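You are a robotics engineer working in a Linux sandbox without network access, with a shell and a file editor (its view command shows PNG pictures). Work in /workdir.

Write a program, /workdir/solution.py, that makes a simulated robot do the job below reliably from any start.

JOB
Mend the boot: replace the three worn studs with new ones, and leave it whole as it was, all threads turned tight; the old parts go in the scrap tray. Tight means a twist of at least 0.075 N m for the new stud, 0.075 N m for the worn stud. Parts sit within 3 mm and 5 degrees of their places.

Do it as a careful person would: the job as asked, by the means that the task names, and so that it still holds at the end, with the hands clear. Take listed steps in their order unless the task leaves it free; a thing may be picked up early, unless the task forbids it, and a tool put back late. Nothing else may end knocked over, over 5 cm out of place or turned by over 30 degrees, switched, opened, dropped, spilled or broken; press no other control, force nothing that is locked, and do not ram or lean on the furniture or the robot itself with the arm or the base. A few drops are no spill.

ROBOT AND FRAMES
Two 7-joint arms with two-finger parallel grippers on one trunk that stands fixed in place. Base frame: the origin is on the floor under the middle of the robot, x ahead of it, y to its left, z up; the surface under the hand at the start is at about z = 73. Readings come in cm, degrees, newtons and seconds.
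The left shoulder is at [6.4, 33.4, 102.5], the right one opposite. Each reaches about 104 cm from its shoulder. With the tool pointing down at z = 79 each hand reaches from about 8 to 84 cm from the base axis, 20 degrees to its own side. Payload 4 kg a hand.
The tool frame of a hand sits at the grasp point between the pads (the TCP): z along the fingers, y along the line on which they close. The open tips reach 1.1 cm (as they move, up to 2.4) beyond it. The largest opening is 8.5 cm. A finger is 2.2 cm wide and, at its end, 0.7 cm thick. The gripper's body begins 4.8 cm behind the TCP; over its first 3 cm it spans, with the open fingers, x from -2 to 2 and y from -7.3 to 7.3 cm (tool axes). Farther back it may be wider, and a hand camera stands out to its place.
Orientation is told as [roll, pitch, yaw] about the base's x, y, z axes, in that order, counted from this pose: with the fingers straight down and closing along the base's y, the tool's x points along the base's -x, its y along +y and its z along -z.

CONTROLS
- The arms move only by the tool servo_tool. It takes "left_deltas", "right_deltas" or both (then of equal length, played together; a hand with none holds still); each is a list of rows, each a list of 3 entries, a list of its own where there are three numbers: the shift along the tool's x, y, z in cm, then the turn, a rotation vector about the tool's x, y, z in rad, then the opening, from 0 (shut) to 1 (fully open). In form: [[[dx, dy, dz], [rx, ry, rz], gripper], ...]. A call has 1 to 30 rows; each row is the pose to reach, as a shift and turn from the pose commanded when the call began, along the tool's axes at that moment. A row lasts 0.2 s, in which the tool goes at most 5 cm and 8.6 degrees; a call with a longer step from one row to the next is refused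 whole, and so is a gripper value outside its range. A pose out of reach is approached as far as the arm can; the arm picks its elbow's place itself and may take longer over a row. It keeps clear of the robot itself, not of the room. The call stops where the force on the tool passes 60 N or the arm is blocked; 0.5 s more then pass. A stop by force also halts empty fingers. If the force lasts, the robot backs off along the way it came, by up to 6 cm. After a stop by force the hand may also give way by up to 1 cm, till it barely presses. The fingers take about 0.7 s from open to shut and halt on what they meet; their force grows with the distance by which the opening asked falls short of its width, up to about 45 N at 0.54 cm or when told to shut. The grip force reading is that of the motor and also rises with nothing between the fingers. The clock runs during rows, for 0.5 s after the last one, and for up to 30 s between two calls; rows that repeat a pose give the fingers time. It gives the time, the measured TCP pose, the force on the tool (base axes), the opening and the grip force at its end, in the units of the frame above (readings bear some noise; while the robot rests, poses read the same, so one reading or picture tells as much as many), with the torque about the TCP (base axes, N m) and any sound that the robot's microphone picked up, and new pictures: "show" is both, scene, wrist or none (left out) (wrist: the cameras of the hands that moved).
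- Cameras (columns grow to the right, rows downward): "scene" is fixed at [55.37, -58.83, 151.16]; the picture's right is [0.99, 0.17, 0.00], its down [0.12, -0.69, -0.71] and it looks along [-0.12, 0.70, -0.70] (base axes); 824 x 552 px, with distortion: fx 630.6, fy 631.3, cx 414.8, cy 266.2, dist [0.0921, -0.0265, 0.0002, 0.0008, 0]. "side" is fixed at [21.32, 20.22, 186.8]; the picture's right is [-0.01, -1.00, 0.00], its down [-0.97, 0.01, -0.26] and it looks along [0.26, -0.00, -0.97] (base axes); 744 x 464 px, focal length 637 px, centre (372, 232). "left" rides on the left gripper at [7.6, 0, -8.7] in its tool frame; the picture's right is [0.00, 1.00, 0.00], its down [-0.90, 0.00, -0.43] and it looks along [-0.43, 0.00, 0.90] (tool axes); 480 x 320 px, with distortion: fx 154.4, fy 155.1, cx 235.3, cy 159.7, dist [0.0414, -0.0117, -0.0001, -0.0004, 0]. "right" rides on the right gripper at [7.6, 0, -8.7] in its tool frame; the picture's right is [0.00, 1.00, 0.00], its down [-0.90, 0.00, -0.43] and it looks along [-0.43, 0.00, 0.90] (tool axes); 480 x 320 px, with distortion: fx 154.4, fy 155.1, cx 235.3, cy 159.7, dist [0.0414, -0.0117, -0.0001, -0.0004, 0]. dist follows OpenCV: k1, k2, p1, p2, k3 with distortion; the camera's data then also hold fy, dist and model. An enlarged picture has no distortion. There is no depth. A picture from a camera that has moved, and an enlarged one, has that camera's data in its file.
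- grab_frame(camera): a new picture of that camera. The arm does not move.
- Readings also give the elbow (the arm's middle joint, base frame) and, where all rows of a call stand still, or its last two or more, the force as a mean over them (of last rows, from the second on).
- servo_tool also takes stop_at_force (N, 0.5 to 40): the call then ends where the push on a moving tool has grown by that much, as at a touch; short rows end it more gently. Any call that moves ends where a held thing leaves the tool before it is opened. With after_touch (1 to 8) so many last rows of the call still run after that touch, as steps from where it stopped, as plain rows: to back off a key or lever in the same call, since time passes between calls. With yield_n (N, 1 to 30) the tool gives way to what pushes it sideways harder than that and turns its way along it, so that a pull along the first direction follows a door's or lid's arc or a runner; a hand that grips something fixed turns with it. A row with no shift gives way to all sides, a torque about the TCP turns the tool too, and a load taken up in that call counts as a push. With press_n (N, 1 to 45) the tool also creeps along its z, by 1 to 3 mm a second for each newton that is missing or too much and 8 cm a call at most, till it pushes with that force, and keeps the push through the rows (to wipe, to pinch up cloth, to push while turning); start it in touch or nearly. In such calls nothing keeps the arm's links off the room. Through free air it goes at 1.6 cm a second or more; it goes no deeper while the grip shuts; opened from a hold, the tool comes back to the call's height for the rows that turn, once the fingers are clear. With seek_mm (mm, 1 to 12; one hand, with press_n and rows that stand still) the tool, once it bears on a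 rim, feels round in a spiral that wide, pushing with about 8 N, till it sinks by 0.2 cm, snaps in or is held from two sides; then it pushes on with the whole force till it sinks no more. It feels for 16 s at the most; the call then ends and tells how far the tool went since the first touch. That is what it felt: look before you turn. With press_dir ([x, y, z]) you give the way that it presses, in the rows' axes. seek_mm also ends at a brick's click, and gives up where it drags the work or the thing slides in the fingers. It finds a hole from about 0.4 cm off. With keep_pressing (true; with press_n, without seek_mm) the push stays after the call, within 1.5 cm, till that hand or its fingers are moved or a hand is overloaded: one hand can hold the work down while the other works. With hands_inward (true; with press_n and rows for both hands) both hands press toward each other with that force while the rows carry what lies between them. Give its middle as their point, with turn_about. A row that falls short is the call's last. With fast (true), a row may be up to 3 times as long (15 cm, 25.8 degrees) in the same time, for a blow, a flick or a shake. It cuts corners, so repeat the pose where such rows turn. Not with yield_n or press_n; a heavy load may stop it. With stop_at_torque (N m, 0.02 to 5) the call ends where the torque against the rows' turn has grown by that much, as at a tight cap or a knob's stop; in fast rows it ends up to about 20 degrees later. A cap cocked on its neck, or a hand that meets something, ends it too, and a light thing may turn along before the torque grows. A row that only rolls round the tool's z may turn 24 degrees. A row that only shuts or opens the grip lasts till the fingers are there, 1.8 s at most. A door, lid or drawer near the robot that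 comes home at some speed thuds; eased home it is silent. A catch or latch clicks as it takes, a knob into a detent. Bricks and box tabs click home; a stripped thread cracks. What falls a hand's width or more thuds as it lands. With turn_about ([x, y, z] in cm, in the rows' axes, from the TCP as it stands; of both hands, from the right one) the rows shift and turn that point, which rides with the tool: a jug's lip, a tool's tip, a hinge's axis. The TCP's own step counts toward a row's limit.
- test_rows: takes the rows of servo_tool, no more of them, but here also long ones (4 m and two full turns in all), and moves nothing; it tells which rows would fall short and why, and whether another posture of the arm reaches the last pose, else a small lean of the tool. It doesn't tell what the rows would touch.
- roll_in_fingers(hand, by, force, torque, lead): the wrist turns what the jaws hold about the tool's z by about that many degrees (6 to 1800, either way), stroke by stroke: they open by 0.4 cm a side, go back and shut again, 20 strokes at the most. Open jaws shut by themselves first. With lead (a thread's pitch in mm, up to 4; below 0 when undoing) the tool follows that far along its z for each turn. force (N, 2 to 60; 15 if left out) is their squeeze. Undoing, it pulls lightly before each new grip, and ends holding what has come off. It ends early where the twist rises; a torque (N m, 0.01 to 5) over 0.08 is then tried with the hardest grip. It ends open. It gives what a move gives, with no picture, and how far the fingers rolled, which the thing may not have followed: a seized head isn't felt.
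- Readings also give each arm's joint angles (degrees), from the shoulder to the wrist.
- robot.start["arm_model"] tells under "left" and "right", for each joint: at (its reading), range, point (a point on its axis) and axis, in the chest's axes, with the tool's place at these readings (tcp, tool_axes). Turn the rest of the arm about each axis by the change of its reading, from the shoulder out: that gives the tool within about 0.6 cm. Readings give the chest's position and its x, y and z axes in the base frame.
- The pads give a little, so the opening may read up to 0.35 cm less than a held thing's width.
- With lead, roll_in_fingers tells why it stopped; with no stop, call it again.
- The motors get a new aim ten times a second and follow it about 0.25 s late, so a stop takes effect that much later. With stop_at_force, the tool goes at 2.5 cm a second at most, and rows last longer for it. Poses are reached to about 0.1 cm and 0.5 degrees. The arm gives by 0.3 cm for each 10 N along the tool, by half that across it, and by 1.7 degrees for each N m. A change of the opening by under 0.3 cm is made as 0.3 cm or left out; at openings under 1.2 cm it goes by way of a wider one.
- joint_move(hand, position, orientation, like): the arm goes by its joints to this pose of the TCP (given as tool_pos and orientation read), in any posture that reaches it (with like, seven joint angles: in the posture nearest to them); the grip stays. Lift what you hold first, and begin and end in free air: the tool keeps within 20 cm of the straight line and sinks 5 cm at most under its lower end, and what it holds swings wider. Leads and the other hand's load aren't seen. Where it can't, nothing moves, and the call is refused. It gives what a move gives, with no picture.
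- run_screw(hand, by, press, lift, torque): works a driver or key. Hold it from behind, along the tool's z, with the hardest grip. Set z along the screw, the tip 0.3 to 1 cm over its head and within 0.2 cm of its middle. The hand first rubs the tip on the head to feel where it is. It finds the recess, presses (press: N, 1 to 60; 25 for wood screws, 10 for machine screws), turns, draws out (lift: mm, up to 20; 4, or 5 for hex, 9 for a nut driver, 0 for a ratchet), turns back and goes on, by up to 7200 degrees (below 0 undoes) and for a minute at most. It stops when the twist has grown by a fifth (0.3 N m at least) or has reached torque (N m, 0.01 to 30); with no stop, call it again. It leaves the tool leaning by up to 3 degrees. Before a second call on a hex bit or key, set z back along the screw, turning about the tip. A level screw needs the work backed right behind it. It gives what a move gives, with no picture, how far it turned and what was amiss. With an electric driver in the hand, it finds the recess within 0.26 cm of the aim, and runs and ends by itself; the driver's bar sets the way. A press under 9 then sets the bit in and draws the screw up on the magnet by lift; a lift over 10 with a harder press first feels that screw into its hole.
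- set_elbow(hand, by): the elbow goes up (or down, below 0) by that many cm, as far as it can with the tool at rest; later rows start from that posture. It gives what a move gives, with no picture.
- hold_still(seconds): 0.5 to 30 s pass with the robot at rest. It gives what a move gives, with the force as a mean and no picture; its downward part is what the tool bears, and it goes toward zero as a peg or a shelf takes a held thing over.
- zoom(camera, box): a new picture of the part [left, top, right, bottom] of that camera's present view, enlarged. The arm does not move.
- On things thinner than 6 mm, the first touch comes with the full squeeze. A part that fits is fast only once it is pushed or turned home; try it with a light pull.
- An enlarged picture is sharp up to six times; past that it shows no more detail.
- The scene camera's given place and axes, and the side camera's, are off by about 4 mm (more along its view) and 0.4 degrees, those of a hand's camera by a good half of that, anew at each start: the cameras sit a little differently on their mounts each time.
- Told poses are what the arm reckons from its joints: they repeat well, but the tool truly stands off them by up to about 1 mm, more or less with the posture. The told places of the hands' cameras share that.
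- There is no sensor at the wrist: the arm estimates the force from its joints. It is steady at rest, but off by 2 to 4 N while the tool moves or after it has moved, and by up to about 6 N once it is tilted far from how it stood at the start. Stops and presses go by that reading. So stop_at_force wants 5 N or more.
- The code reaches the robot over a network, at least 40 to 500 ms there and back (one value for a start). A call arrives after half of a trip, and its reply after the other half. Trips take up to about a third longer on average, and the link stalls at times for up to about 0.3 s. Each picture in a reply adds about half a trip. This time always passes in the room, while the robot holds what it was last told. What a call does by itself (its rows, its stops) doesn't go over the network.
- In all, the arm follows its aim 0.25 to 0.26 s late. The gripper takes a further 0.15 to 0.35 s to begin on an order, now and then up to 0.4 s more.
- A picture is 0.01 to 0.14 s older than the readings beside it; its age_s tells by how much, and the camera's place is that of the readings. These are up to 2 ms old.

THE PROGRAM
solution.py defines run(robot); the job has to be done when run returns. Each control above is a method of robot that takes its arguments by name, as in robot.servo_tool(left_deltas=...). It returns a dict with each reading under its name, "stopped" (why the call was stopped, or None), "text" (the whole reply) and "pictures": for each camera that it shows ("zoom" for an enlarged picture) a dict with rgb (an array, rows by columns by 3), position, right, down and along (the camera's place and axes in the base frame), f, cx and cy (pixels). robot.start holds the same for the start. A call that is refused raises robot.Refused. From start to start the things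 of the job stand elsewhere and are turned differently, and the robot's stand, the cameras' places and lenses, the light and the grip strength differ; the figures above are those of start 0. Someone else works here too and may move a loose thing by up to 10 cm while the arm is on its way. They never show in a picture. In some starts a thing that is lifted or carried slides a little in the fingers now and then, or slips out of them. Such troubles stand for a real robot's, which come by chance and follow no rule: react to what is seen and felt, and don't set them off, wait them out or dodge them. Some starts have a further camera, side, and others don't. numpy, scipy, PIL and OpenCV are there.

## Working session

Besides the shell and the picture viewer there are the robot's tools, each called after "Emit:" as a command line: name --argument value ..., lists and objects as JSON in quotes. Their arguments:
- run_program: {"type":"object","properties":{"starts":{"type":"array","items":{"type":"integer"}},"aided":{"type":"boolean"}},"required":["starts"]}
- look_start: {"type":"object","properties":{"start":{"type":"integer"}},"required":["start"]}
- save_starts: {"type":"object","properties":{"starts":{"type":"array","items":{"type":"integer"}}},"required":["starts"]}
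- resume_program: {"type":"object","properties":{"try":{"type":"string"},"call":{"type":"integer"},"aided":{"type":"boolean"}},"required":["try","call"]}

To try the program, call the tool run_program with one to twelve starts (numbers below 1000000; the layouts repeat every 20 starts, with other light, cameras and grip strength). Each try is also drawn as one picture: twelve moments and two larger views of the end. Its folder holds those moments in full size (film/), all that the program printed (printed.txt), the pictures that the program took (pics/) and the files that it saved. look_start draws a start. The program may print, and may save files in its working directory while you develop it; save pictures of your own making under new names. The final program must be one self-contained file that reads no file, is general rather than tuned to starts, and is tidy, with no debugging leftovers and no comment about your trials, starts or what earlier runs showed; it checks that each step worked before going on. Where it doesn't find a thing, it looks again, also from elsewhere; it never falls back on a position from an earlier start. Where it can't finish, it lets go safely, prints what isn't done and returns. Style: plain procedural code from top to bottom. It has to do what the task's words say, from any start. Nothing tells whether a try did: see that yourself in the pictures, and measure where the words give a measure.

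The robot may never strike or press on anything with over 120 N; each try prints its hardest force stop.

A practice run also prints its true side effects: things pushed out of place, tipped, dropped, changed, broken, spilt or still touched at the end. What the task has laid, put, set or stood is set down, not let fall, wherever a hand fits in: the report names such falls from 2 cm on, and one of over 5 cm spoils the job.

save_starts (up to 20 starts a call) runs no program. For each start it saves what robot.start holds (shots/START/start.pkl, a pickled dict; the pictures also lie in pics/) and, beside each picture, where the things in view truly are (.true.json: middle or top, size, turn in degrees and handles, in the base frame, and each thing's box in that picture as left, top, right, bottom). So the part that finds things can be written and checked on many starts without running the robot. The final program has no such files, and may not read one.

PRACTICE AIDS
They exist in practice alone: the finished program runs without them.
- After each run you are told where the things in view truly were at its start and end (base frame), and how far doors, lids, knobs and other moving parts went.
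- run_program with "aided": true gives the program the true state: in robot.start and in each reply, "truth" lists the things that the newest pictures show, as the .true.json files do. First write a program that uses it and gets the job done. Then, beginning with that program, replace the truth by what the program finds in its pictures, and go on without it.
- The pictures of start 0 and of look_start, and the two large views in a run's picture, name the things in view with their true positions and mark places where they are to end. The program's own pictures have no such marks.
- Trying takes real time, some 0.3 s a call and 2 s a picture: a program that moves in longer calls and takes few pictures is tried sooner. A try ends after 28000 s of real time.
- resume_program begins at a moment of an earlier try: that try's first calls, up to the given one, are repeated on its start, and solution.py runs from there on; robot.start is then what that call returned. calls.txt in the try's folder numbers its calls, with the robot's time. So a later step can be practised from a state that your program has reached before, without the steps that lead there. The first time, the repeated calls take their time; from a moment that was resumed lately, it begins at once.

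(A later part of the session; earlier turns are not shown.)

Emit:
run_program --starts '[0]' --aided true

```text
start 0: the program ran to its end; ended at 65 s after 42 calls; force stops 0; side effects: none; picture: runs/007_start0/film.png
truly, at the start (base frame, cm): new stud middle [50.3, -10.9, 76.5], turned -90.0 degrees; new stud middle [53.9, 19.5, 87.1], turned -90.0 degrees; new stud middle [48.8, 6.3, 87.1], turned -90.0 degrees; new stud middle [50.3, -16.4, 76.5], turned -90.0 degrees; new stud middle [50.3, -21.9, 76.5], turned -90.0 degrees; new stud middle [54.0, 1.1, 87.1], turned -90.0 degrees; worn stud middle [49.7, 19.5, 86.8], turned -90.0 degrees; worn stud middle [54.6, 6.9, 86.8], turned -90.0 degrees; worn stud middle [49.2, 0.3, 86.8], turned -90.0 degrees; scrap top [51.3, 35.1, 74.5], turned -90.0 degrees; scrap tray middle [51.3, 35.1, 75.5], turned -90.0 degrees; football boot middle [51.8, 9.1, 80.3], turned -90.0 degrees; boot stud leaflet middle [79.5, 43.0, 86.3], turned -89.0 degrees; boot studs job board middle [51.3, 9.1, 74.4], turned -90.0 degrees
truly, at the end (base frame, cm): new stud middle [50.3, -10.9, 76.5], turned -90.0 degrees; new stud middle [53.9, 19.5, 87.1], turned -90.0 degrees; new stud middle [48.8, 6.3, 87.1], turned -90.0 degrees; new stud middle [50.3, -16.4, 76.5], turned -90.0 degrees; new stud middle [50.3, -21.9, 76.5], turned -90.0 degrees; new stud middle [54.0, 1.1, 87.1], turned -90.0 degrees; worn stud middle [49.7, 19.5, 86.8], turned -90.0 degrees; worn stud middle [54.6, 6.9, 86.8], turned -90.0 degrees; worn stud middle [49.2, 0.3, 86.8], turned -90.0 degrees; scrap top [51.3, 35.1, 74.5], turned -90.0 degrees; football boot middle [51.8, 9.1, 80.3], turned -90.0 degrees; boot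 studs job board middle [51.3, 9.1, 74.4], turned -90.0 degrees; scrap tray middle [51.3, 35.1, 75.5], turned -90.0 degrees; boot stud leaflet middle [79.5, 43.0, 86.3], turned -89.0 degrees
```

```bash
cd /workdir; cat runs/007*/log.txt | sed 's/stop None//; s/   truth//' | cut -c1-300
```

```text
 t 7.7 [53.95, 1.1, 89.09] [0.1, 0.0, -30.1] F [0.1, -0.2, 1.7] M [0.0, 0.04, 0.09] gap 2.58 0.1 j7 116.2  
roll.15 t 19.6 [53.95, 1.13, 89.12] [0.2, -0.1, -31.3] F [0.8, -0.9, 1.9] M [-0.01, 0.26, 0.1] gap 2.21 0.0 j7 114.7 stop the twist at the wrist rose to the torque asked for ['fingers rolled: 1.0', 'strokes: 2']
the twist at the wrist rose to the torque asked for
      [([54.0, 1.1, 87.1], -90.0), ([51.8, 9.1, 80.3], -90.0)]
roll.25 t 31.4 [53.95, 1.14, 89.13] [0.1, -0.1, -32.2] F [-0.8, -0.3, 1.7] M [-0.03, -0.03, -0.04] gap 2.21 0.2 j7 113.5 stop the twist at the wrist rose to the torque asked for ['fingers rolled: 1.0', 'strokes: 2']
the twist at the wrist rose to the torque asked for
      [([54.0, 1.1, 87.1], -90.0), ([51.8, 9.1, 80.3], -90.0)]
 t 37.5 [48.83, 6.29, 89.04] [-0.1, 0.2, -30.0] F [0.5, -1.4, 1.8] M [0.25, 0.09, 0.11] gap 2.58 0.1 j7 108.3  
grip t 39.4 [48.84, 6.29, 89.08] [0.0, 0.1, -30.0] F [0.8, -0.4, 2.5] M [0.19, 0.03, 0.1] gap 1.39 44.8 j7 108.3  
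step t 40.7 [48.82, 6.3, 89.08] [-0.1, 0.2, -32.3] F [0.0, -0.5, 0.9] M [0.1, -0.06, 0.41] gap 1.43 44.4 j7 106.2  
      [([48.8, 6.3, 87.1], -90.0), ([51.8, 9.1, 80.3], -90.0)]
step t 42.3 [48.8, 6.31, 89.08] [0.0, 0.2, -35.2] F [0.1, -0.6, 0.6] M [0.08, 0.08, 0.53] gap 1.5 45.0 j7 103.6  
      [([48.8, 6.3, 87.1], -90.0), ([51.8, 9.1, 80.3], -90.0)]
step t 44.0 [48.83, 6.3, 89.08] [-0.1, 0.2, -38.1] F [0.6, -0.6, 1.3] M [-0.02, 0.0, 0.5] gap 1.53 44.6 j7 101.1  
      [([48.8, 6.3, 87.1], -90.0), ([51.8, 9.1, 80.3], -90.0)]
step t 45.6 [48.81, 6.31, 89.08] [-0.2, 0.2, -41.1] F [0.1, -0.8, 0.6] M [0.13, 0.0, 0.4] gap 1.56 44.8 j7 98.4  
      [([48.8, 6.3, 87.1], -90.0), ([51.8, 9.1, 80.3], -90.0)]
step t 47.2 [48.82, 6.31, 89.07] [-0.2, 0.3, -44.3] F [1.1, -0.5, 1.0] M [-0.02, 0.08, 0.2] gap 1.56 44.5 j7 95.6  
      [([48.8, 6.3, 87.1], -90.0), ([51.8, 9.1, 80.3], -90.0)]
step t 48.9 [48.8, 6.32, 89.07] [0.0, 0.1, -47.5] F [-0.8, -1.8, 2.2] M [0.23, -0.15, 0.29] gap 1.6 45.3 j7 92.7  
      [([48.8, 6.3, 87.1], -90.0), ([51.8, 9.1, 80.3], -90.0)]
step t 50.5 [48.82, 6.31, 89.07] [-0.1, 0.1, -50.3] F [-0.1, -1.9, 2.0] M [0.26, -0.04, 0.32] gap 1.6 45.3 j7 90.2  
      [([48.8, 6.3, 87.1], -90.0), ([51.8, 9.1, 80.3], -90.0)]
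step t 52.1 [48.82, 6.32, 89.07] [-0.2, 0.1, -53.4] F [-0.1, -1.2, 0.4] M [0.25, 0.06, 0.19] gap 1.63 44.7 j7 87.5  
      [([48.8, 6.3, 87.1], -90.0), ([51.8, 9.1, 80.3], -90.0)]
step t 53.8 [48.85, 6.27, 89.07] [-0.3, 0.2, -61.6] F [0.7, -0.5, 0.9] M [0.12, 0.27, 0.18] gap 1.63 44.2 j7 80.3  
      [([48.8, 6.3, 87.1], -90.0), ([51.8, 9.1, 80.3], -90.0)]
step t 55.4 [48.84, 6.25, 89.07] [-0.1, 0.2, -69.9] F [1.4, -0.1, 1.4] M [0.07, 0.28, 0.16] gap 1.6 44.6 j7 73.9  
      [([48.8, 6.3, 87.1], -90.0), ([51.8, 9.1, 80.3], -90.0)]
step t 57.0 [48.83, 6.24, 89.07] [-0.1, 0.0, -78.0] F [0.6, -2.2, 0.6] M [0.05, 0.18, 0.06] gap 1.56 44.4 j7 66.6  
      [([48.8, 6.3, 87.1], -90.0), ([51.8, 9.1, 80.3], -90.0)]
step t 58.6 [48.82, 6.33, 89.07] [-0.2, 0.1, -85.9] F [0.4, -0.1, 0.9] M [0.1, -0.05, 0.05] gap 1.43 45.0 j7 59.6  
      [([48.8, 6.3, 87.1], -89.0), ([51.8, 9.1, 80.3], -90.0)]
step t 60.3 [48.82, 6.33, 89.07] [-0.2, 0.1, -93.2] F [0.7, -0.5, 1.1] M [0.06, 0.0, 0.2] gap 1.43 44.9 j7 53.1  
      [([48.8, 6.3, 87.1], -90.0), ([51.8, 9.1, 80.3], -90.0)]
step t 61.9 [48.84, 6.35, 89.09] [-0.3, 0.1, -101.3] F [0.8, 0.4, 1.0] M [0.51, 0.04, 0.36] gap 1.56 44.5 j7 45.8  
      [([48.8, 6.3, 87.1], -90.0), ([51.8, 9.1, 80.3], -90.0)]
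open t 63.5 [48.86, 6.25, 89.08] [-0.3, 0.0, -101.9] F [-0.3, -0.5, 1.2] M [0.12, -0.04, 0.04] gap 2.58 0.0 j7 45.5  
      [([48.8, 6.3, 87.1], -90.0), ([51.8, 9.1, 80.3], -90.0)]
```

```bash
cd /workdir
cat > dev/lib.py <<'E'
import numpy as np, cv2, pickle
from scipy.spatial.transform import Rotation
DOWN = np.diag([-1.0, 1.0, -1.0])
FULL_GAP = 8.5
state = {}
def log(*a):
    open('log.txt','a').write(' '.join(str(x) for x in a)+'\n')
def brief(h, tag=''):
    r = state['reply']
    log(tag, 't', r['time_s'], r[h+'_tool_pos'], r[h+'_orientation'], 'F', r[h+'_force'], 'M', r[h+'_moment'][2], 'gap', r[h+'_finger_gap'], r[h+'_grip_force'], 'j7', r[h+'_joint angles'][6], (r['stopped'] or '')[:70], [l[:150] for l in r['text'].split('\n') if not l.startswith(('left_','right_','left j','right j','chest','time_s','stopped'))] or '')
def reading(hand, name):
    return state['reply'][hand + '_' + name]
def pose(hand):
    turn = Rotation.from_euler('xyz', reading(hand, 'orientation'), degrees=True)
    return np.array(reading(hand, 'tool_pos'), float), turn.as_matrix() @ DOWN
def upright(yaw):
    return Rotation.from_euler('z', yaw, degrees=True).as_matrix() @ DOWN
def wrap(a, period=360.0):
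    return (a + period / 2) % period - period / 2
def roll(hand):
    arm = state['arm'][hand]
    return reading(hand, 'joint angles')[6] * np.sign(np.dot(arm['axis'][6], arm['tool_axes'][2]))
def play(robot, hand, rows, **limits):
    rows = [[[float(v) for v in s], [float(v) for v in t], float(g) / FULL_GAP] for s, t, g in rows]
    state['gap', hand] = rows[-1][2] * FULL_GAP
    state['reply'] = robot.servo_tool(**{hand + '_deltas': rows}, **limits)
    return state['reply']['stopped']
def travel(robot, hand, target, gap=None, step=4.0, **limits):
    here, axes = pose(hand)
    shift = axes.T @ (np.asarray(target, float) - here)
    lean = Rotation.from_matrix(axes.T @ upright(reading(hand, 'orientation')[2])).as_rotvec()
    n = int(np.clip(np.ceil(np.linalg.norm(shift) / step), 1, 29))
    gap = state['gap', hand] if gap is None else gap
    parts = np.minimum(np.arange(1, n + 2) / n, 1)
    return play(robot, hand, [(shift * s, lean * s, gap) for s in parts], **limits)
def spin(robot, hand, degrees):
    n = int(np.ceil(abs(degrees) / 23.5))
    if n:
        play(robot, hand, [((0, 0, 0), (0, 0, np.radians(degrees) * min(i / n, 1)), state['gap', hand]) for i in range(1, n + 2)])
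def face(robot, hand, yaw, period=360.0, near=0.0):
    turn = reading(hand, 'orientation')[2] - yaw
    spin(robot, hand, near - roll(hand) + wrap(turn + roll(hand) - near, period))
def project(c, P):
    q = np.asarray(P, float)-c['position']
    x, y, z = q@c['right'], q@c['down'], q@c['along']
    x, y = x/z, y/z
    k = c.get('dist')
    if k is not None:
        r2 = x*x+y*y; g = 1+k[0]*r2+k[1]*r2*r2
        x, y = x*g, y*g
    return np.stack([c['cx']+c['f']*x, c['cy']+c.get('fy', c['f'])*y], -1)
def hand_camera(hand):
    here, axes = pose(hand)
    c = dict(state['mount', hand])
    for k in ('position','right','down','along'): c[k] = axes @ c[k]
    c['position'] = c['position'] + here
    return c
def enlarge(robot, hand, P, w=80):
    u, v = project(hand_camera(hand), P)
    hh = w*2/3
    u = np.clip(u, w/2, 480-w/2); v = np.clip(v, hh/2, 320-hh/2)
    return robot.zoom(camera=hand, box=[int(u-w/2), int(v-hh/2), int(u+w/2), int(v+hh/2)])['pictures']['zoom']
def init(robot):
    state['reply'] = robot.start
    state['arm'] = robot.start.get('arm_model') or pickle.load(open('/workdir/shots/0/start.pkl','rb'))['arm_model']
    for hand in ('left','right'):
        state['gap', hand] = FULL_GAP
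        if hand in robot.start.get('pictures',{}):
            here, axes = pose(hand)
            c = {k:v for k,v in robot.start['pictures'][hand].items() if k!='rgb'}
            c['position'] = c['position'] - here
            for k in ('position','right','down','along'): c[k] = axes.T @ c[k]
            state['mount', hand] = c
def truth(name):
    return sorted([np.array(x['centre']) for x in state['truth'] if x['name']==name], key=lambda c: c[1])
E
cat dev/lib.py > solution.py; cat >> solution.py <<'E'
DATA=[]
def shot(robot,h,P,w,tag):
    z=dict(enlarge(robot,h,P,w)); z['png']=cv2.imencode('.png',z.pop('rgb'))[1]
    DATA.append(dict(tag=tag,hand=h,P=np.array(P),pic=z,pose=pose(h),gap=reading(h,'finger_gap')))
def tell(robot,h,tag):
    r=robot.grab_frame(camera=h)
    log('   ',tag,[(t['name'][:4],t['centre'],t['yaw'],t['tilt']) for t in r['truth'] if t['name'].endswith('stud') and np.hypot(*(np.array(t['centre'])-pose(h)[0])[:2])<3 or t['name'] in('football boot','scrap tray')])
    return r
def run(robot):
    init(robot)
    state['truth'] = robot.start['truth']
    worn, new = truth('worn stud'), truth('new stud')
    boot=truth('football boot')[0]
    tray=boot+[-0.5,26,-4.8]
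    try:
        for h,s in (('right',-1),('left',1)):
            face(robot,h,-120)
        travel(robot,'right',[35,-38,108]); brief('right')
        h='left'
        face(robot,h,-180); brief(h)
        travel(robot,h,[boot[0]-8,boot[1]+4,104]); brief(h)
        shot(robot,h,boot+[0,0,6],260,'over')
        shot(robot,h,boot+[0,0,6],480,'wide')
        for w,tag in ((worn[0],'worn'),(new[5],'new')):
            travel(robot,h,[w[0],w[1],93],gap=0); face(robot,h,0,period=1,near=-90); brief(h)
            shot(robot,h,w,80,tag)
            spin(robot,h,180)
            shot(robot,h,w,80,tag)
            travel(robot,h,[w[0],w[1],89],step=0.2,stop_at_force=5); brief(h,'touch')
            travel(robot,h,[w[0],w[1],94])
        face(robot,h,-180)
        travel(robot,h,[tray[0],tray[1],94]); shot(robot,h,tray,240,'tray')
        travel(robot,h,[35,38,108]); brief(h)
        h='right'
        face(robot,h,90)
        travel(robot,h,[new[1][0],new[1][1]+4,97]); brief(h)
        shot(robot,h,new[1],240,'rack')
        w=new[2]
        travel(robot,h,[w[0],w[1],95],gap=0)
        travel(robot,h,[w[0],w[1],85],stop_at_force=10); brief(h)
        shot(robot,h,w,80,'spare')
        face(robot,h,-90); brief(h)
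        shot(robot,h,w,80,'spare')
        face(robot,h,90)
        travel(robot,h,[w[0],w[1],79],step=0.2,stop_at_force=5); brief(h,'touch')
        travel(robot,h,[w[0],w[1],81],gap=2.8)
        travel(robot,h,[w[0],w[1],78.5],stop_at_force=8)
        play(robot,h,[((0,0,0),(0,0,0),0)]); brief(h,'grip')
        travel(robot,h,[w[0],w[1],82]); shot(robot,h,pose(h)[0]-[0,0,2],80,'held'); brief(h,'lift')
        travel(robot,h,[w[0],w[1],94])
        face(robot,h,180)
        travel(robot,h,[worn[0][0],worn[0][1],94]); shot(robot,h,pose(h)[0]-[0,0,2],80,'held'); brief(h,'carry')
        tell(robot,h,'end')
    finally:
        pickle.dump((DATA,state['truth']),open('data.pkl','wb'))
E
```

```text
(no output)
```

Emit:
run_program --starts '[1,2,3,4,5,6,7,8,10,11]' --aided true

```text
start 1: the program ran to its end; ended at 79 s after 45 calls; force stops 0; side effects: stud0 is still touched; picture: runs/008_start1/film.png
truly, at the start (base frame, cm): new stud middle [40.3, -20.9, 76.5], turned -90.0 degrees; new stud middle [43.9, 9.5, 87.1], turned -90.0 degrees; new stud middle [38.8, -3.7, 87.1], turned -90.0 degrees; new stud middle [40.3, -26.4, 76.5], turned -90.0 degrees; new stud middle [40.3, -31.9, 76.5], turned -90.0 degrees; new stud middle [44.0, -8.9, 87.1], turned -90.0 degrees; worn stud middle [39.7, 9.5, 86.8], turned -90.0 degrees; worn stud middle [44.6, -3.1, 86.8], turned -90.0 degrees; worn stud middle [39.2, -9.7, 86.8], turned -90.0 degrees; scrap top [41.3, 25.1, 74.5], turned -90.0 degrees; football boot middle [41.8, -0.9, 80.3], turned -90.0 degrees; boot studs job board middle [41.3, -0.9, 74.4], turned -90.0 degrees; scrap tray middle [41.3, 25.1, 75.5], turned -90.0 degrees; boot stud leaflet middle [74.6, 25.0, 86.3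], turned -74.0 degrees; duster middle [58.3, -55.0, 74.7], its own corners [[65.1, -64.9, 73.1], [56.6, -63.3, 75.2], [51.7, -43.5, 73.1], [65.6, -56.9, 74.9]], 33% lying open
truly, at the end (base frame, cm): new stud middle [39.2, -9.7, 92.0], turned 0.0 degrees; new stud middle [43.9, 9.5, 87.1], turned -90.0 degrees; new stud middle [38.8, -3.7, 87.1], turned -90.0 degrees; new stud middle [40.3, -26.4, 76.5], turned -90.0 degrees; new stud middle [40.3, -31.9, 76.5], turned -90.0 degrees; new stud middle [44.0, -8.9, 87.1], turned -90.0 degrees; worn stud middle [39.7, 9.5, 86.8], turned -90.0 degrees; worn stud middle [44.6, -3.1, 86.8], turned -90.0 degrees; worn stud middle [39.2, -9.7, 86.8], turned -90.0 degrees; scrap top [41.3, 25.1, 74.5], turned -90.0 degrees; football boot middle [41.8, -0.9, 80.3], turned -90.0 degrees; boot studs job board middle [41.3, -0.9, 74.4], turned -90.0 degrees; scrap tray middle [41.3, 25.1, 75.5], turned -90.0 degrees

start 2: the program ran to its end; ended at 78 s after 45 calls; force stops 0; side effects: stud0 is still touched; picture: runs/008_start2/film.png
truly, at the start (base frame, cm): new stud middle [40.3, -15.9, 76.5], turned -90.0 degrees; new stud middle [43.9, 14.5, 87.1], turned -90.0 degrees; new stud middle [38.8, 1.3, 87.1], turned -90.0 degrees; new stud middle [40.3, -21.4, 76.5], turned -90.0 degrees; new stud middle [40.3, -26.9, 76.5], turned -90.0 degrees; new stud middle [44.0, -3.9, 87.1], turned -90.0 degrees; worn stud middle [39.7, 14.5, 86.8], turned -90.0 degrees; worn stud middle [44.6, 1.9, 86.8], turned -90.0 degrees; worn stud middle [39.2, -4.7, 86.8], turned -90.0 degrees; scrap top [41.3, 30.1, 74.5], turned -90.0 degrees; football boot middle [41.8, 4.1, 80.3], turned -90.0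 degrees; boot studs job board middle [41.3, 4.1, 74.4], turned -90.0 degrees; scrap tray middle [41.3, 30.1, 75.5], turned -90.0 degrees
truly, at the end (base frame, cm): new stud middle [39.2, -4.7, 92.0], turned 0.0 degrees; new stud middle [43.9, 14.5, 87.1], turned -90.0 degrees; new stud middle [38.8, 1.3, 87.1], turned -90.0 degrees; new stud middle [40.3, -21.4, 76.5], turned -90.0 degrees; new stud middle [40.3, -26.9, 76.5], turned -90.0 degrees; new stud middle [44.0, -3.9, 87.1], turned -90.0 degrees; worn stud middle [39.7, 14.5, 86.8], turned -90.0 degrees; worn stud middle [44.6, 1.9, 86.8], turned -90.0 degrees; worn stud middle [39.2, -4.7, 86.8], turned -90.0 degrees; scrap top [41.3, 30.1, 74.5], turned -90.0 degrees; football boot middle [41.8, 4.1, 80.3], turned -90.0 degrees; boot studs job board middle [41.3, 4.1, 74.4], turned -90.0 degrees; scrap tray middle [41.3, 30.1, 75.5], turned -90.0 degrees

start 3: the program ran to its end; ended at 95 s after 45 calls; force stops 0; side effects: stud0 is still touched; picture: runs/008_start3/film.png
truly, at the start (base frame, cm): new stud middle [50.3, -15.9, 76.5], turned -90.0 degrees; new stud middle [53.9, 14.5, 87.1], turned -90.0 degrees; new stud middle [48.8, 1.3, 87.1], turned -90.0 degrees; new stud middle [50.3, -21.4, 76.5], turned -90.0 degrees; new stud middle [50.3, -26.9, 76.5], turned -90.0 degrees; new stud middle [54.0, -3.9, 87.1], turned -90.0 degrees; worn stud middle [49.7, 14.5, 86.8], turned -90.0 degrees; worn stud middle [54.6, 1.9, 86.8], turned -90.0 degrees; worn stud middle [49.2, -4.7, 86.8], turned -90.0 degrees; scrap top [51.3, 30.1, 74.5], turned -90.0 degrees; football boot middle [51.8, 4.1, 80.3], turned -90.0 degrees; boot studs job board middle [51.3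, 4.1, 74.4], turned -90.0 degrees
truly, at the end (base frame, cm): new stud middle [49.1, -4.6, 91.7], turned 0.0 degrees; new stud middle [53.9, 14.5, 87.1], turned -90.0 degrees; new stud middle [48.8, 1.3, 87.1], turned -90.0 degrees; new stud middle [50.3, -21.4, 76.5], turned -90.0 degrees; new stud middle [50.3, -26.9, 76.5], turned -90.0 degrees; new stud middle [54.0, -3.9, 87.1], turned -90.0 degrees; worn stud middle [49.7, 14.5, 86.8], turned -90.0 degrees; worn stud middle [54.6, 1.9, 86.8], turned -90.0 degrees; worn stud middle [49.2, -4.7, 86.8], turned -90.0 degrees; scrap top [51.3, 30.1, 74.5], turned -90.0 degrees; football boot middle [51.8, 4.1, 80.3], turned -90.0 degrees; boot studs job board middle [51.3, 4.1, 74.4], turned -90.0 degrees; scrap tray middle [51.3, 30.1, 75.5], turned -90.0 degrees

start 4: the program ran to its end; ended at 95 s after 45 calls; force stops 0; side effects: stud0 is still touched; picture: runs/008_start4/film.png
truly, at the start (base frame, cm): new stud middle [55.3, -10.9, 76.5], turned -90.0 degrees; new stud middle [58.9, 19.5, 87.1], turned -90.0 degrees; new stud middle [53.8, 6.3, 87.1], turned -90.0 degrees; new stud middle [55.3, -16.4, 76.5], turned -90.0 degrees; new stud middle [55.3, -21.9, 76.5], turned -90.0 degrees; new stud middle [59.0, 1.1, 87.1], turned -90.0 degrees; worn stud middle [54.7, 19.5, 86.8], turned -90.0 degrees; worn stud middle [59.6, 6.9, 86.8], turned -90.0 degrees; worn stud middle [54.2, 0.3, 86.8], turned -90.0 degrees; scrap top [56.3, 35.1, 74.5], turned -90.0 degrees; football boot middle [56.8, 9.1, 80.3], turned -90.0 degrees; scrap tray middle [56.3, 35.1, 75.5], turned -90.0 degrees; boot studs job board middle [56.3, 9.1, 74.4], turned -90.0 degrees
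truly, at the end (base frame, cm): new stud middle [54.2, 0.4, 91.8], turned 0.0 degrees; new stud middle [58.9, 19.5, 87.1], turned -90.0 degrees; new stud middle [53.8, 6.3, 87.1], turned -90.0 degrees; new stud middle [55.3, -16.4, 76.5], turned -90.0 degrees; new stud middle [55.3, -21.9, 76.5], turned -90.0 degrees; new stud middle [59.0, 1.1, 87.1], turned -90.0 degrees; worn stud middle [54.7, 19.5, 86.8], turned -90.0 degrees; worn stud middle [59.6, 6.9, 86.8], turned -90.0 degrees; worn stud middle [54.2, 0.3, 86.8], turned -90.0 degrees; scrap top [56.3, 35.1, 74.5], turned -90.0 degrees; football boot middle [56.8, 9.1, 80.3], turned -90.0 degrees; boot studs job board middle [56.3, 9.1, 74.4], turned -90.0 degrees; scrap tray middle [56.3, 35.1, 75.5], turned -90.0 degrees

start 5: the program ran to its end; ended at 90 s after 45 calls; force stops 0; side effects: stud0 is still touched; picture: runs/008_start5/film.png
truly, at the start (base frame, cm): new stud middle [55.3, -20.9, 76.5], turned -90.0 degrees; new stud middle [58.9, 9.5, 87.1], turned -90.0 degrees; new stud middle [53.8, -3.7, 87.1], turned -90.0 degrees; new stud middle [55.3, -26.4, 76.5], turned -90.0 degrees; new stud middle [55.3, -31.9, 76.5], turned -90.0 degrees; new stud middle [59.0, -8.9, 87.1], turned -90.0 degrees; worn stud middle [54.7, 9.5, 86.8], turned -90.0 degrees; worn stud middle [59.6, -3.1, 86.8], turned -90.0 degrees; worn stud middle [54.2, -9.7, 86.8], turned -90.0 degrees; scrap top [56.3, 25.1, 74.5], turned -90.0 degrees; football boot middle [56.8, -0.9, 80.3], turned -90.0 degrees; scrap tray middle [56.3, 25.1, 75.5], turned -90.0 degrees; boot studs job board middle [56.3, -0.9, 74.4], turned -90.0 degrees
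truly, at the end (base frame, cm): new stud middle [54.2, -9.7, 92.0], turned 0.0 degrees; new stud middle [58.9, 9.5, 87.1], turned -90.0 degrees; new stud middle [53.8, -3.7, 87.1], turned -90.0 degrees; new stud middle [55.3, -26.4, 76.5], turned -90.0 degrees; new stud middle [55.3, -31.9, 76.5], turned -90.0 degrees; new stud middle [59.0, -8.9, 87.1], turned -90.0 degrees; worn stud middle [54.7, 9.5, 86.8], turned -90.0 degrees; worn stud middle [59.6, -3.1, 86.8], turned -90.0 degrees; worn stud middle [54.2, -9.7, 86.8], turned -90.0 degrees; scrap top [56.3, 25.1, 74.5], turned -90.0 degrees; football boot middle [56.8, -0.9, 80.3], turned -90.0 degrees; boot studs job board middle [56.3, -0.9, 74.4], turned -90.0 degrees; scrap tray middle [56.3, 25.1, 75.5], turned -90.0 degrees

start 6: the program ran to its end; ended at 93 s after 45 calls; force stops 0; side effects: stud0 is still touched; picture: runs/008_start6/film.png
truly, at the start (base frame, cm): new stud middle [40.3, -25.9, 76.5], turned -90.0 degrees; new stud middle [43.9, 4.5, 87.1], turned -90.0 degrees; new stud middle [38.8, -8.7, 87.1], turned -90.0 degrees; new stud middle [40.3, -31.4, 76.5], turned -90.0 degrees; new stud middle [40.3, -36.9, 76.5], turned -90.0 degrees; new stud middle [44.0, -13.9, 87.1], turned -90.0 degrees; worn stud middle [39.7, 4.5, 86.8], turned -90.0 degrees; worn stud middle [44.6, -8.1, 86.8], turned -90.0 degrees; worn stud middle [39.2, -14.7, 86.8], turned -90.0 degrees; scrap top [41.3, 20.1, 74.5], turned -90.0 degrees; football boot middle [41.8, -5.9, 80.3], turned -90.0 degrees; scrap tray middle [41.3, 20.1, 75.5], turned -90.0 degrees; boot studs job board middle [41.3, -5.9, 74.4], turned -90.0 degrees
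truly, at the end (base frame, cm): new stud middle [39.1, -14.7, 92.0], turned 0.0 degrees; new stud middle [43.9, 4.5, 87.1], turned -90.0 degrees; new stud middle [38.8, -8.7, 87.1], turned -90.0 degrees; new stud middle [40.3, -31.4, 76.5], turned -90.0 degrees; new stud middle [40.3, -36.9, 76.5], turned -90.0 degrees; new stud middle [44.0, -13.9, 87.1], turned -90.0 degrees; worn stud middle [39.7, 4.5, 86.8], turned -90.0 degrees; worn stud middle [44.6, -8.1, 86.8], turned -90.0 degrees; worn stud middle [39.2, -14.7, 86.8], turned -90.0 degrees; scrap top [41.3, 20.1, 74.5], turned -90.0 degrees; football boot middle [41.8, -5.9, 80.3], turned -90.0 degrees; boot studs job board middle [41.3, -5.9, 74.4], turned -90.0 degrees; scrap tray middle [41.3, 20.1, 75.5], turned -90.0 degrees

start 7: the program ran to its end; ended at 79 s after 45 calls; force stops 0; side effects: stud0 is still touched; picture: runs/008_start7/film.png
truly, at the start (base frame, cm): new stud middle [55.3, -5.9, 76.5], turned -90.0 degrees; new stud middle [58.9, 24.5, 87.1], turned -90.0 degrees; new stud middle [53.8, 11.3, 87.1], turned -90.0 degrees; new stud middle [55.3, -11.4, 76.5], turned -90.0 degrees; new stud middle [55.3, -16.9, 76.5], turned -90.0 degrees; new stud middle [59.0, 6.1, 87.1], turned -90.0 degrees; worn stud middle [54.7, 24.5, 86.8], turned -90.0 degrees; worn stud middle [59.6, 11.9, 86.8], turned -90.0 degrees; worn stud middle [54.2, 5.3, 86.8], turned -90.0 degrees; scrap top [56.3, 40.1, 74.5], turned -90.0 degrees; football boot middle [56.8, 14.1, 80.3], turned -90.0 degrees; scrap tray middle [56.3, 40.1, 75.5], turned -90.0 degrees; boot studs job board middle [56.3, 14.1, 74.4], turned -90.0 degrees
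truly, at the end (base frame, cm): new stud middle [54.2, 5.5, 92.0], turned -1.0 degrees; new stud middle [58.9, 24.5, 87.1], turned -90.0 degrees; new stud middle [53.8, 11.3, 87.1], turned -90.0 degrees; new stud middle [55.3, -11.4, 76.5], turned -90.0 degrees; new stud middle [55.3, -16.9, 76.5], turned -90.0 degrees; new stud middle [59.0, 6.1, 87.1], turned -90.0 degrees; worn stud middle [54.7, 24.5, 86.8], turned -90.0 degrees; worn stud middle [59.6, 11.9, 86.8], turned -90.0 degrees; worn stud middle [54.2, 5.3, 86.8], turned -90.0 degrees; scrap top [56.3, 40.1, 74.5], turned -90.0 degrees; football boot middle [56.8, 14.1, 80.3], turned -90.0 degrees; boot studs job board middle [56.3, 14.1, 74.4], turned -90.0 degrees; scrap tray middle [56.3, 40.1, 75.5], turned -90.0 degrees

start 8: the program ran to its end; ended at 97 s after 45 calls; force stops 0; side effects: stud0 is still touched; picture: runs/008_start8/film.png
truly, at the start (base frame, cm): new stud middle [60.3, -15.9, 76.5], turned -90.0 degrees; new stud middle [63.9, 14.5, 87.1], turned -90.0 degrees; new stud middle [58.8, 1.3, 87.1], turned -90.0 degrees; new stud middle [60.3, -21.4, 76.5], turned -90.0 degrees; new stud middle [60.3, -26.9, 76.5], turned -90.0 degrees; new stud middle [64.0, -3.9, 87.1], turned -90.0 degrees; worn stud middle [59.7, 14.5, 86.8], turned -90.0 degrees; worn stud middle [64.6, 1.9, 86.8], turned -90.0 degrees; worn stud middle [59.2, -4.7, 86.8], turned -90.0 degrees; scrap top [61.3, 30.1, 74.5], turned -90.0 degrees; football boot middle [61.8, 4.1, 80.3], turned -90.0 degrees; boot studs job board middle [61.3, 4.1, 74.4], turned -90.0 degrees; scrap tray middle [61.3, 30.1, 75.5], turned -90.0 degrees
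truly, at the end (base frame, cm): new stud middle [59.2, -4.6, 92.0], turned 0.0 degrees; new stud middle [63.9, 14.5, 87.1], turned -90.0 degrees; new stud middle [58.8, 1.3, 87.1], turned -90.0 degrees; new stud middle [60.3, -21.4, 76.5], turned -90.0 degrees; new stud middle [60.3, -26.9, 76.5], turned -90.0 degrees; new stud middle [64.0, -3.9, 87.1], turned -90.0 degrees; worn stud middle [59.7, 14.5, 86.8], turned -90.0 degrees; worn stud middle [64.6, 1.9, 86.8], turned -90.0 degrees; worn stud middle [59.2, -4.7, 86.8], turned -90.0 degrees; scrap top [61.3, 30.1, 74.5], turned -90.0 degrees; football boot middle [61.8, 4.1, 80.3], turned -90.0 degrees; boot studs job board middle [61.3, 4.1, 74.4], turned -90.0 degrees; scrap tray middle [61.3, 30.1, 75.5], turned -90.0 degrees

start 10: the program ran to its end; ended at 86 s after 45 calls; force stops 0; side effects: stud0 is still touched; picture: runs/008_start10/film.png
truly, at the start (base frame, cm): new stud middle [55.3, -15.9, 76.5], turned -90.0 degrees; new stud middle [58.9, 14.5, 87.1], turned -90.0 degrees; new stud middle [53.8, 1.3, 87.1], turned -90.0 degrees; new stud middle [55.3, -21.4, 76.5], turned -90.0 degrees; new stud middle [55.3, -26.9, 76.5], turned -90.0 degrees; new stud middle [59.0, -3.9, 87.1], turned -90.0 degrees; worn stud middle [54.7, 14.5, 86.8], turned -90.0 degrees; worn stud middle [59.6, 1.9, 86.8], turned -90.0 degrees; worn stud middle [54.2, -4.7, 86.8], turned -90.0 degrees; scrap top [56.3, 30.1, 74.5], turned -90.0 degrees; football boot middle [56.8, 4.1, 80.3], turned -90.0 degrees; scrap tray middle [56.3, 30.1, 75.5], turned -90.0 degrees; boot studs job board middle [56.3, 4.1, 74.4], turned -90.0 degrees
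truly, at the end (base frame, cm): new stud middle [54.2, -4.7, 91.9], turned 0.0 degrees; new stud middle [58.9, 14.5, 87.1], turned -90.0 degrees; new stud middle [53.8, 1.3, 87.1], turned -90.0 degrees; new stud middle [55.3, -21.4, 76.5], turned -90.0 degrees; new stud middle [55.3, -26.9, 76.5], turned -90.0 degrees; new stud middle [59.0, -3.9, 87.1], turned -90.0 degrees; worn stud middle [54.7, 14.5, 86.8], turned -90.0 degrees; worn stud middle [59.6, 1.9, 86.8], turned -90.0 degrees; worn stud middle [54.2, -4.7, 86.8], turned -90.0 degrees; scrap top [56.3, 30.1, 74.5], turned -90.0 degrees; football boot middle [56.8, 4.1, 80.3], turned -90.0 degrees; boot studs job board middle [56.3, 4.1, 74.4], turned -90.0 degrees; scrap tray middle [56.3, 30.1, 75.5], turned -90.0 degrees

start 11: the program ran to its end; ended at 98 s after 45 calls; force stops 0; side effects: stud0 is still touched; picture: runs/008_start11/film.png
truly, at the start (base frame, cm): new stud middle [60.3, -5.9, 76.5], turned -90.0 degrees; new stud middle [63.9, 24.5, 87.1], turned -90.0 degrees; new stud middle [58.8, 11.3, 87.1], turned -90.0 degrees; new stud middle [60.3, -11.4, 76.5], turned -90.0 degrees; new stud middle [60.3, -16.9, 76.5], turned -90.0 degrees; new stud middle [64.0, 6.1, 87.1], turned -90.0 degrees; worn stud middle [59.7, 24.5, 86.8], turned -90.0 degrees; worn stud middle [64.6, 11.9, 86.8], turned -90.0 degrees; worn stud middle [59.2, 5.3, 86.8], turned -90.0 degrees; scrap top [61.3, 40.1, 74.5], turned -90.0 degrees; football boot middle [61.8, 14.1, 80.3], turned -90.0 degrees; boot studs job board middle [61.3, 14.1, 74.4], turned -90.0 degrees; scrap tray middle [61.3, 40.1, 75.5], turned -90.0 degrees
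truly, at the end (base frame, cm): new stud middle [59.1, 5.2, 92.0], turned 0.0 degrees; new stud middle [63.9, 24.5, 87.1], turned -90.0 degrees; new stud middle [58.8, 11.3, 87.1], turned -90.0 degrees; new stud middle [60.3, -11.4, 76.5], turned -90.0 degrees; new stud middle [60.3, -16.9, 76.5], turned -90.0 degrees; new stud middle [64.0, 6.1, 87.1], turned -90.0 degrees; worn stud middle [59.7, 24.5, 86.8], turned -90.0 degrees; worn stud middle [64.6, 11.9, 86.8], turned -90.0 degrees; worn stud middle [59.2, 5.3, 86.8], turned -90.0 degrees; scrap top [61.3, 40.1, 74.5], turned -90.0 degrees; football boot middle [61.8, 14.1, 80.3], turned -90.0 degrees; boot studs job board middle [61.3, 14.1, 74.4], turned -90.0 degrees; scrap tray middle [61.3, 40.1, 75.5], turned -90.0 degrees
```

```bash
cd /workdir; cat runs/008_start8/log.txt | cut -c1-200; for d in runs/008*; do echo $d $(stat -c %y $d/solution.py | cut -c12-19) $(stat -c %y $d/log.txt | cut -c12-19); tail -2 $d/log.txt | cut -c1-200; done
```

```text
 t 9.9 [34.93, -38.03, 107.92] [-0.1, 0.0, -120.0] F [-1.0, 0.6, -0.7] M 0.02 gap 8.53 0.1 j7 64.5  
 t 11.8 [42.75, 16.93, 111.28] [0.2, -0.2, 179.9] F [-1.0, 0.8, 1.1] M 0.06 gap 8.53 0.0 j7 -14.0  
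 t 13.8 [53.88, 8.17, 103.94] [-0.3, 0.0, -179.9] F [0.3, 1.6, -0.3] M 0.0 gap 8.53 0.1 j7 -13.8  
 t 19.4 [59.12, -4.76, 93.16] [0.4, 0.1, -114.3] F [-0.3, 0.7, 1.7] M 0.05 gap 0.0 27.5 j7 -84.3  
touch t 28.9 [59.2, -4.73, 90.04] [0.0, 0.0, 65.9] F [0.3, 0.6, 2.7] M 0.02 gap 0.0 23.7 j7 61.8 stopped in row 18 (left hand): the force on the tool changed by as muc 
 t 35.9 [63.92, 14.51, 93.06] [0.1, 0.0, -129.2] F [-0.8, 0.0, 0.1] M 0.0 gap 0.0 27.2 j7 -48.2  
touch t 44.8 [63.88, 14.58, 90.58] [0.0, -0.1, 50.9] F [-0.5, 1.3, 3.0] M 0.06 gap 0.0 27.3 j7 83.7 stopped in row 16 (left hand): the force on the tool changed by as muc 
 t 54.1 [35.06, 37.94, 108.0] [0.2, 0.2, -179.9] F [0.1, 1.2, 0.5] M 0.03 gap 0.0 27.5 j7 6.9  
 t 60.8 [60.32, -17.43, 96.91] [0.1, 0.1, 90.0] F [-2.1, -0.2, 0.9] M 0.18 gap 8.53 0.1 j7 -104.7  
 t 68.4 [60.31, -15.94, 84.95] [-0.2, 0.1, 89.8] F [-1.0, 0.7, -0.1] M 0.1 gap 0.0 24.8 j7 -105.8  
 t 72.7 [60.33, -15.87, 85.0] [0.1, 0.0, -89.6] F [0.0, 0.3, -0.2] M 0.13 gap 0.0 24.4 j7 32.7  
touch t 83.0 [60.27, -15.9, 79.99] [0.3, -0.2, 89.9] F [-1.4, 0.6, 1.5] M 0.1 gap 0.0 23.8 j7 -76.3 stopped in row 27 (right hand): the force on the tool changed by as mu 
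grip t 87.9 [60.26, -15.91, 78.53] [-0.2, -0.1, 89.9] F [-0.8, -0.2, 1.5] M 0.17 gap 1.4 33.5 j7 -75.7  
lift t 89.2 [60.34, -15.85, 82.02] [0.3, -0.2, 89.9] F [-0.2, -0.3, 0.2] M 0.05 gap 1.4 34.0 j7 -77.6  
carry t 95.6 [59.17, -4.64, 94.0] [0.1, -0.2, -179.9] F [-2.0, 0.5, 1.6] M -0.02 gap 1.4 33.9 j7 -34.0  
    end [('new ', [59.2, -4.6, 92.0], 0.0, 0), ('worn', [59.2, -4.7, 86.8], -90.0, 0), ('foot', [61.8, 4.1, 80.3], -90.0, 0), ('scra', [61.3, 30.1, 75.5], -90.0, 0)]
runs/008_start1 10:01:22 10:03:20
carry t 78.7 [39.19, -9.65, 94.05] [0.0, -0.1, -179.8] F [-1.5, -0.8, 0.1] M 0.01 gap 1.4 42.1 j7 -36.4  
    end [('new ', [39.2, -9.7, 92.0], 0.0, 0), ('worn', [39.2, -9.7, 86.8], -90.0, 0), ('foot', [41.8, -0.9, 80.3], -90.0, 0), ('scra', [41.3, 25.1, 75.5], -90.0, 0)]
runs/008_start10 10:00:02 10:02:18
carry t 85.0 [54.1, -4.71, 93.89] [-0.1, 0.1, 179.7] F [-1.7, 0.8, -1.2] M -0.16 gap 1.4 44.9 j7 -37.2  
    end [('new ', [54.2, -4.7, 91.9], 0.0, 0), ('worn', [54.2, -4.7, 86.8], -90.0, 0), ('foot', [56.8, 4.1, 80.3], -90.0, 0), ('scra', [56.3, 30.1, 75.5], -90.0, 0)]
runs/008_start11 10:00:01 10:02:25
carry t 96.5 [59.11, 5.29, 93.92] [0.4, -0.2, -179.9] F [0.2, -0.6, 0.5] M -0.1 gap 1.4 39.4 j7 -34.8  
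    end [('new ', [59.1, 5.2, 92.0], 0.0, 1), ('worn', [59.2, 5.3, 86.8], -90.0, 0), ('foot', [61.8, 14.1, 80.3], -90.0, 0), ('scra', [61.3, 40.1, 75.5], -90.0, 0)]
runs/008_start2 10:00:43 10:02:42
carry t 77.7 [39.19, -4.63, 93.99] [-0.2, -0.1, -180.0] F [0.3, -0.5, -0.1] M 0.22 gap 1.41 42.1 j7 -47.6  ['head pan, tilt: [2.0, 58.5]']
    end [('new ', [39.2, -4.7, 92.0], 0.0, 0), ('worn', [39.2, -4.7, 86.8], -90.0, 0), ('foot', [41.8, 4.1, 80.3], -90.0, 0), ('scra', [41.3, 30.1, 75.5], -90.0, 0)]
runs/008_start3 10:00:42 10:02:57
carry t 93.3 [49.12, -4.65, 93.88] [0.2, 0.1, -179.9] F [0.9, 1.4, 1.4] M 0.08 gap 1.4 41.2 j7 -42.3  
    end [('new ', [49.1, -4.7, 91.7], 0.0, 0), ('worn', [49.2, -4.7, 86.8], -90.0, 0), ('foot', [51.8, 4.1, 80.3], -90.0, 0), ('scra', [51.3, 30.1, 75.5], -90.0, 0)]
runs/008_start4 10:00:01 10:02:25
carry t 93.6 [54.13, 0.39, 93.93] [0.1, 0.3, -179.8] F [-0.1, 1.3, 0.9] M 0.14 gap 1.4 42.9 j7 -41.1  
    end [('new ', [54.2, 0.4, 91.8], 0.0, 1), ('worn', [54.2, 0.3, 86.8], -90.0, 0), ('foot', [56.8, 9.1, 80.3], -90.0, 0), ('scra', [56.3, 35.1, 75.5], -90.0, 0)]
runs/008_start5 10:00:01 10:02:22
carry t 88.6 [54.22, -9.64, 93.97] [0.0, -0.2, -180.0] F [1.0, 0.8, 0.0] M 0.03 gap 1.4 42.3 j7 -32.5  
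    end [('new ', [54.2, -9.7, 92.0], 0.0, 0), ('worn', [54.2, -9.7, 86.8], -90.0, 0), ('foot', [56.8, -0.9, 80.3], -90.0, 0), ('scra', [56.3, 25.1, 75.5], -90.0, 0)]
runs/008_start6 10:01:21 10:03:38
carry t 91.3 [39.08, -14.68, 93.97] [0.0, 0.0, -179.7] F [-1.3, -0.6, 0.9] M 0.23 gap 1.4 39.9 j7 -33.2  
    end [('new ', [39.1, -14.7, 92.0], 0.0, 1), ('worn', [39.2, -14.7, 86.8], -90.0, 0), ('foot', [41.8, -5.9, 80.3], -90.0, 0), ('scra', [41.3, 20.1, 75.5], -90.0, 0)]
runs/008_start7 10:00:39 10:02:35
carry t 78.6 [54.12, 5.39, 94.02] [-0.1, -0.1, 179.7] F [-2.0, 1.1, 0.0] M 0.11 gap 1.41 44.0 j7 -43.1  
    end [('new ', [54.2, 5.5, 92.0], -1.0, 1), ('worn', [54.2, 5.3, 86.8], -90.0, 0), ('foot', [56.8, 14.1, 80.3], -90.0, 0), ('scra', [56.3, 40.1, 75.5], -90.0, 0)]
runs/008_start8 10:00:41 10:02:56
carry t 95.6 [59.17, -4.64, 94.0] [0.1, -0.2, -179.9] F [-2.0, 0.5, 1.6] M -0.02 gap 1.4 33.9 j7 -34.0  
    end [('new ', [59.2, -4.6, 92.0], 0.0, 0), ('worn', [59.2, -4.7, 86.8], -90.0, 0), ('foot', [61.8, 4.1, 80.3], -90.0, 0), ('scra', [61.3, 30.1, 75.5], -90.0, 0)]
```

```bash
cd /workdir
cat > dev/show.py <<'E'
import pickle,cv2,numpy as np,glob,sys
def load(d):
    D,T=pickle.load(open(d+'/data.pkl','rb'))
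    for x in D: x['pic']['rgb']=cv2.imdecode(x['pic']['png'],1)
    return D,T
def grid(ims,cols,out):
    H=max(i.shape[0] for i in ims);W=max(i.shape[1] for i in ims)
    ims=[cv2.copyMakeBorder(i,0,H-i.shape[0],0,W-i.shape[1],0) for i in ims]
    while len(ims)%cols: ims.append(np.zeros_like(ims[0]))
    cv2.imwrite(out,np.vstack([np.hstack(ims[i:i+cols]) for i in range(0,len(ims),cols)])[...,::-1])
E
python3 - <<'E'
import sys; sys.path.insert(0,'dev')
from show import *
from lib import project
ims=[];o=[]
for d in sorted(glob.glob('runs/008*')):
    D,T=load(d)
    for x in D:
        if x['tag'] in('worn','new','spare','held'):
            u,v=project(x['pic'],x['P']).astype(int)
            ims.append(cv2.resize(cv2.getRectSubPix(x['pic']['rgb'],(190,190),(float(u),float(v))),(140,140),interpolation=cv2.INTER_AREA))
        if x['tag'] in('over','rack'): o.append(cv2.resize(x['pic']['rgb'],(300,200),interpolation=cv2.INTER_AREA))
grid(ims,8,'v/m.png');grid(o,4,'v/o.png')
E
```

```text
(no output)
```

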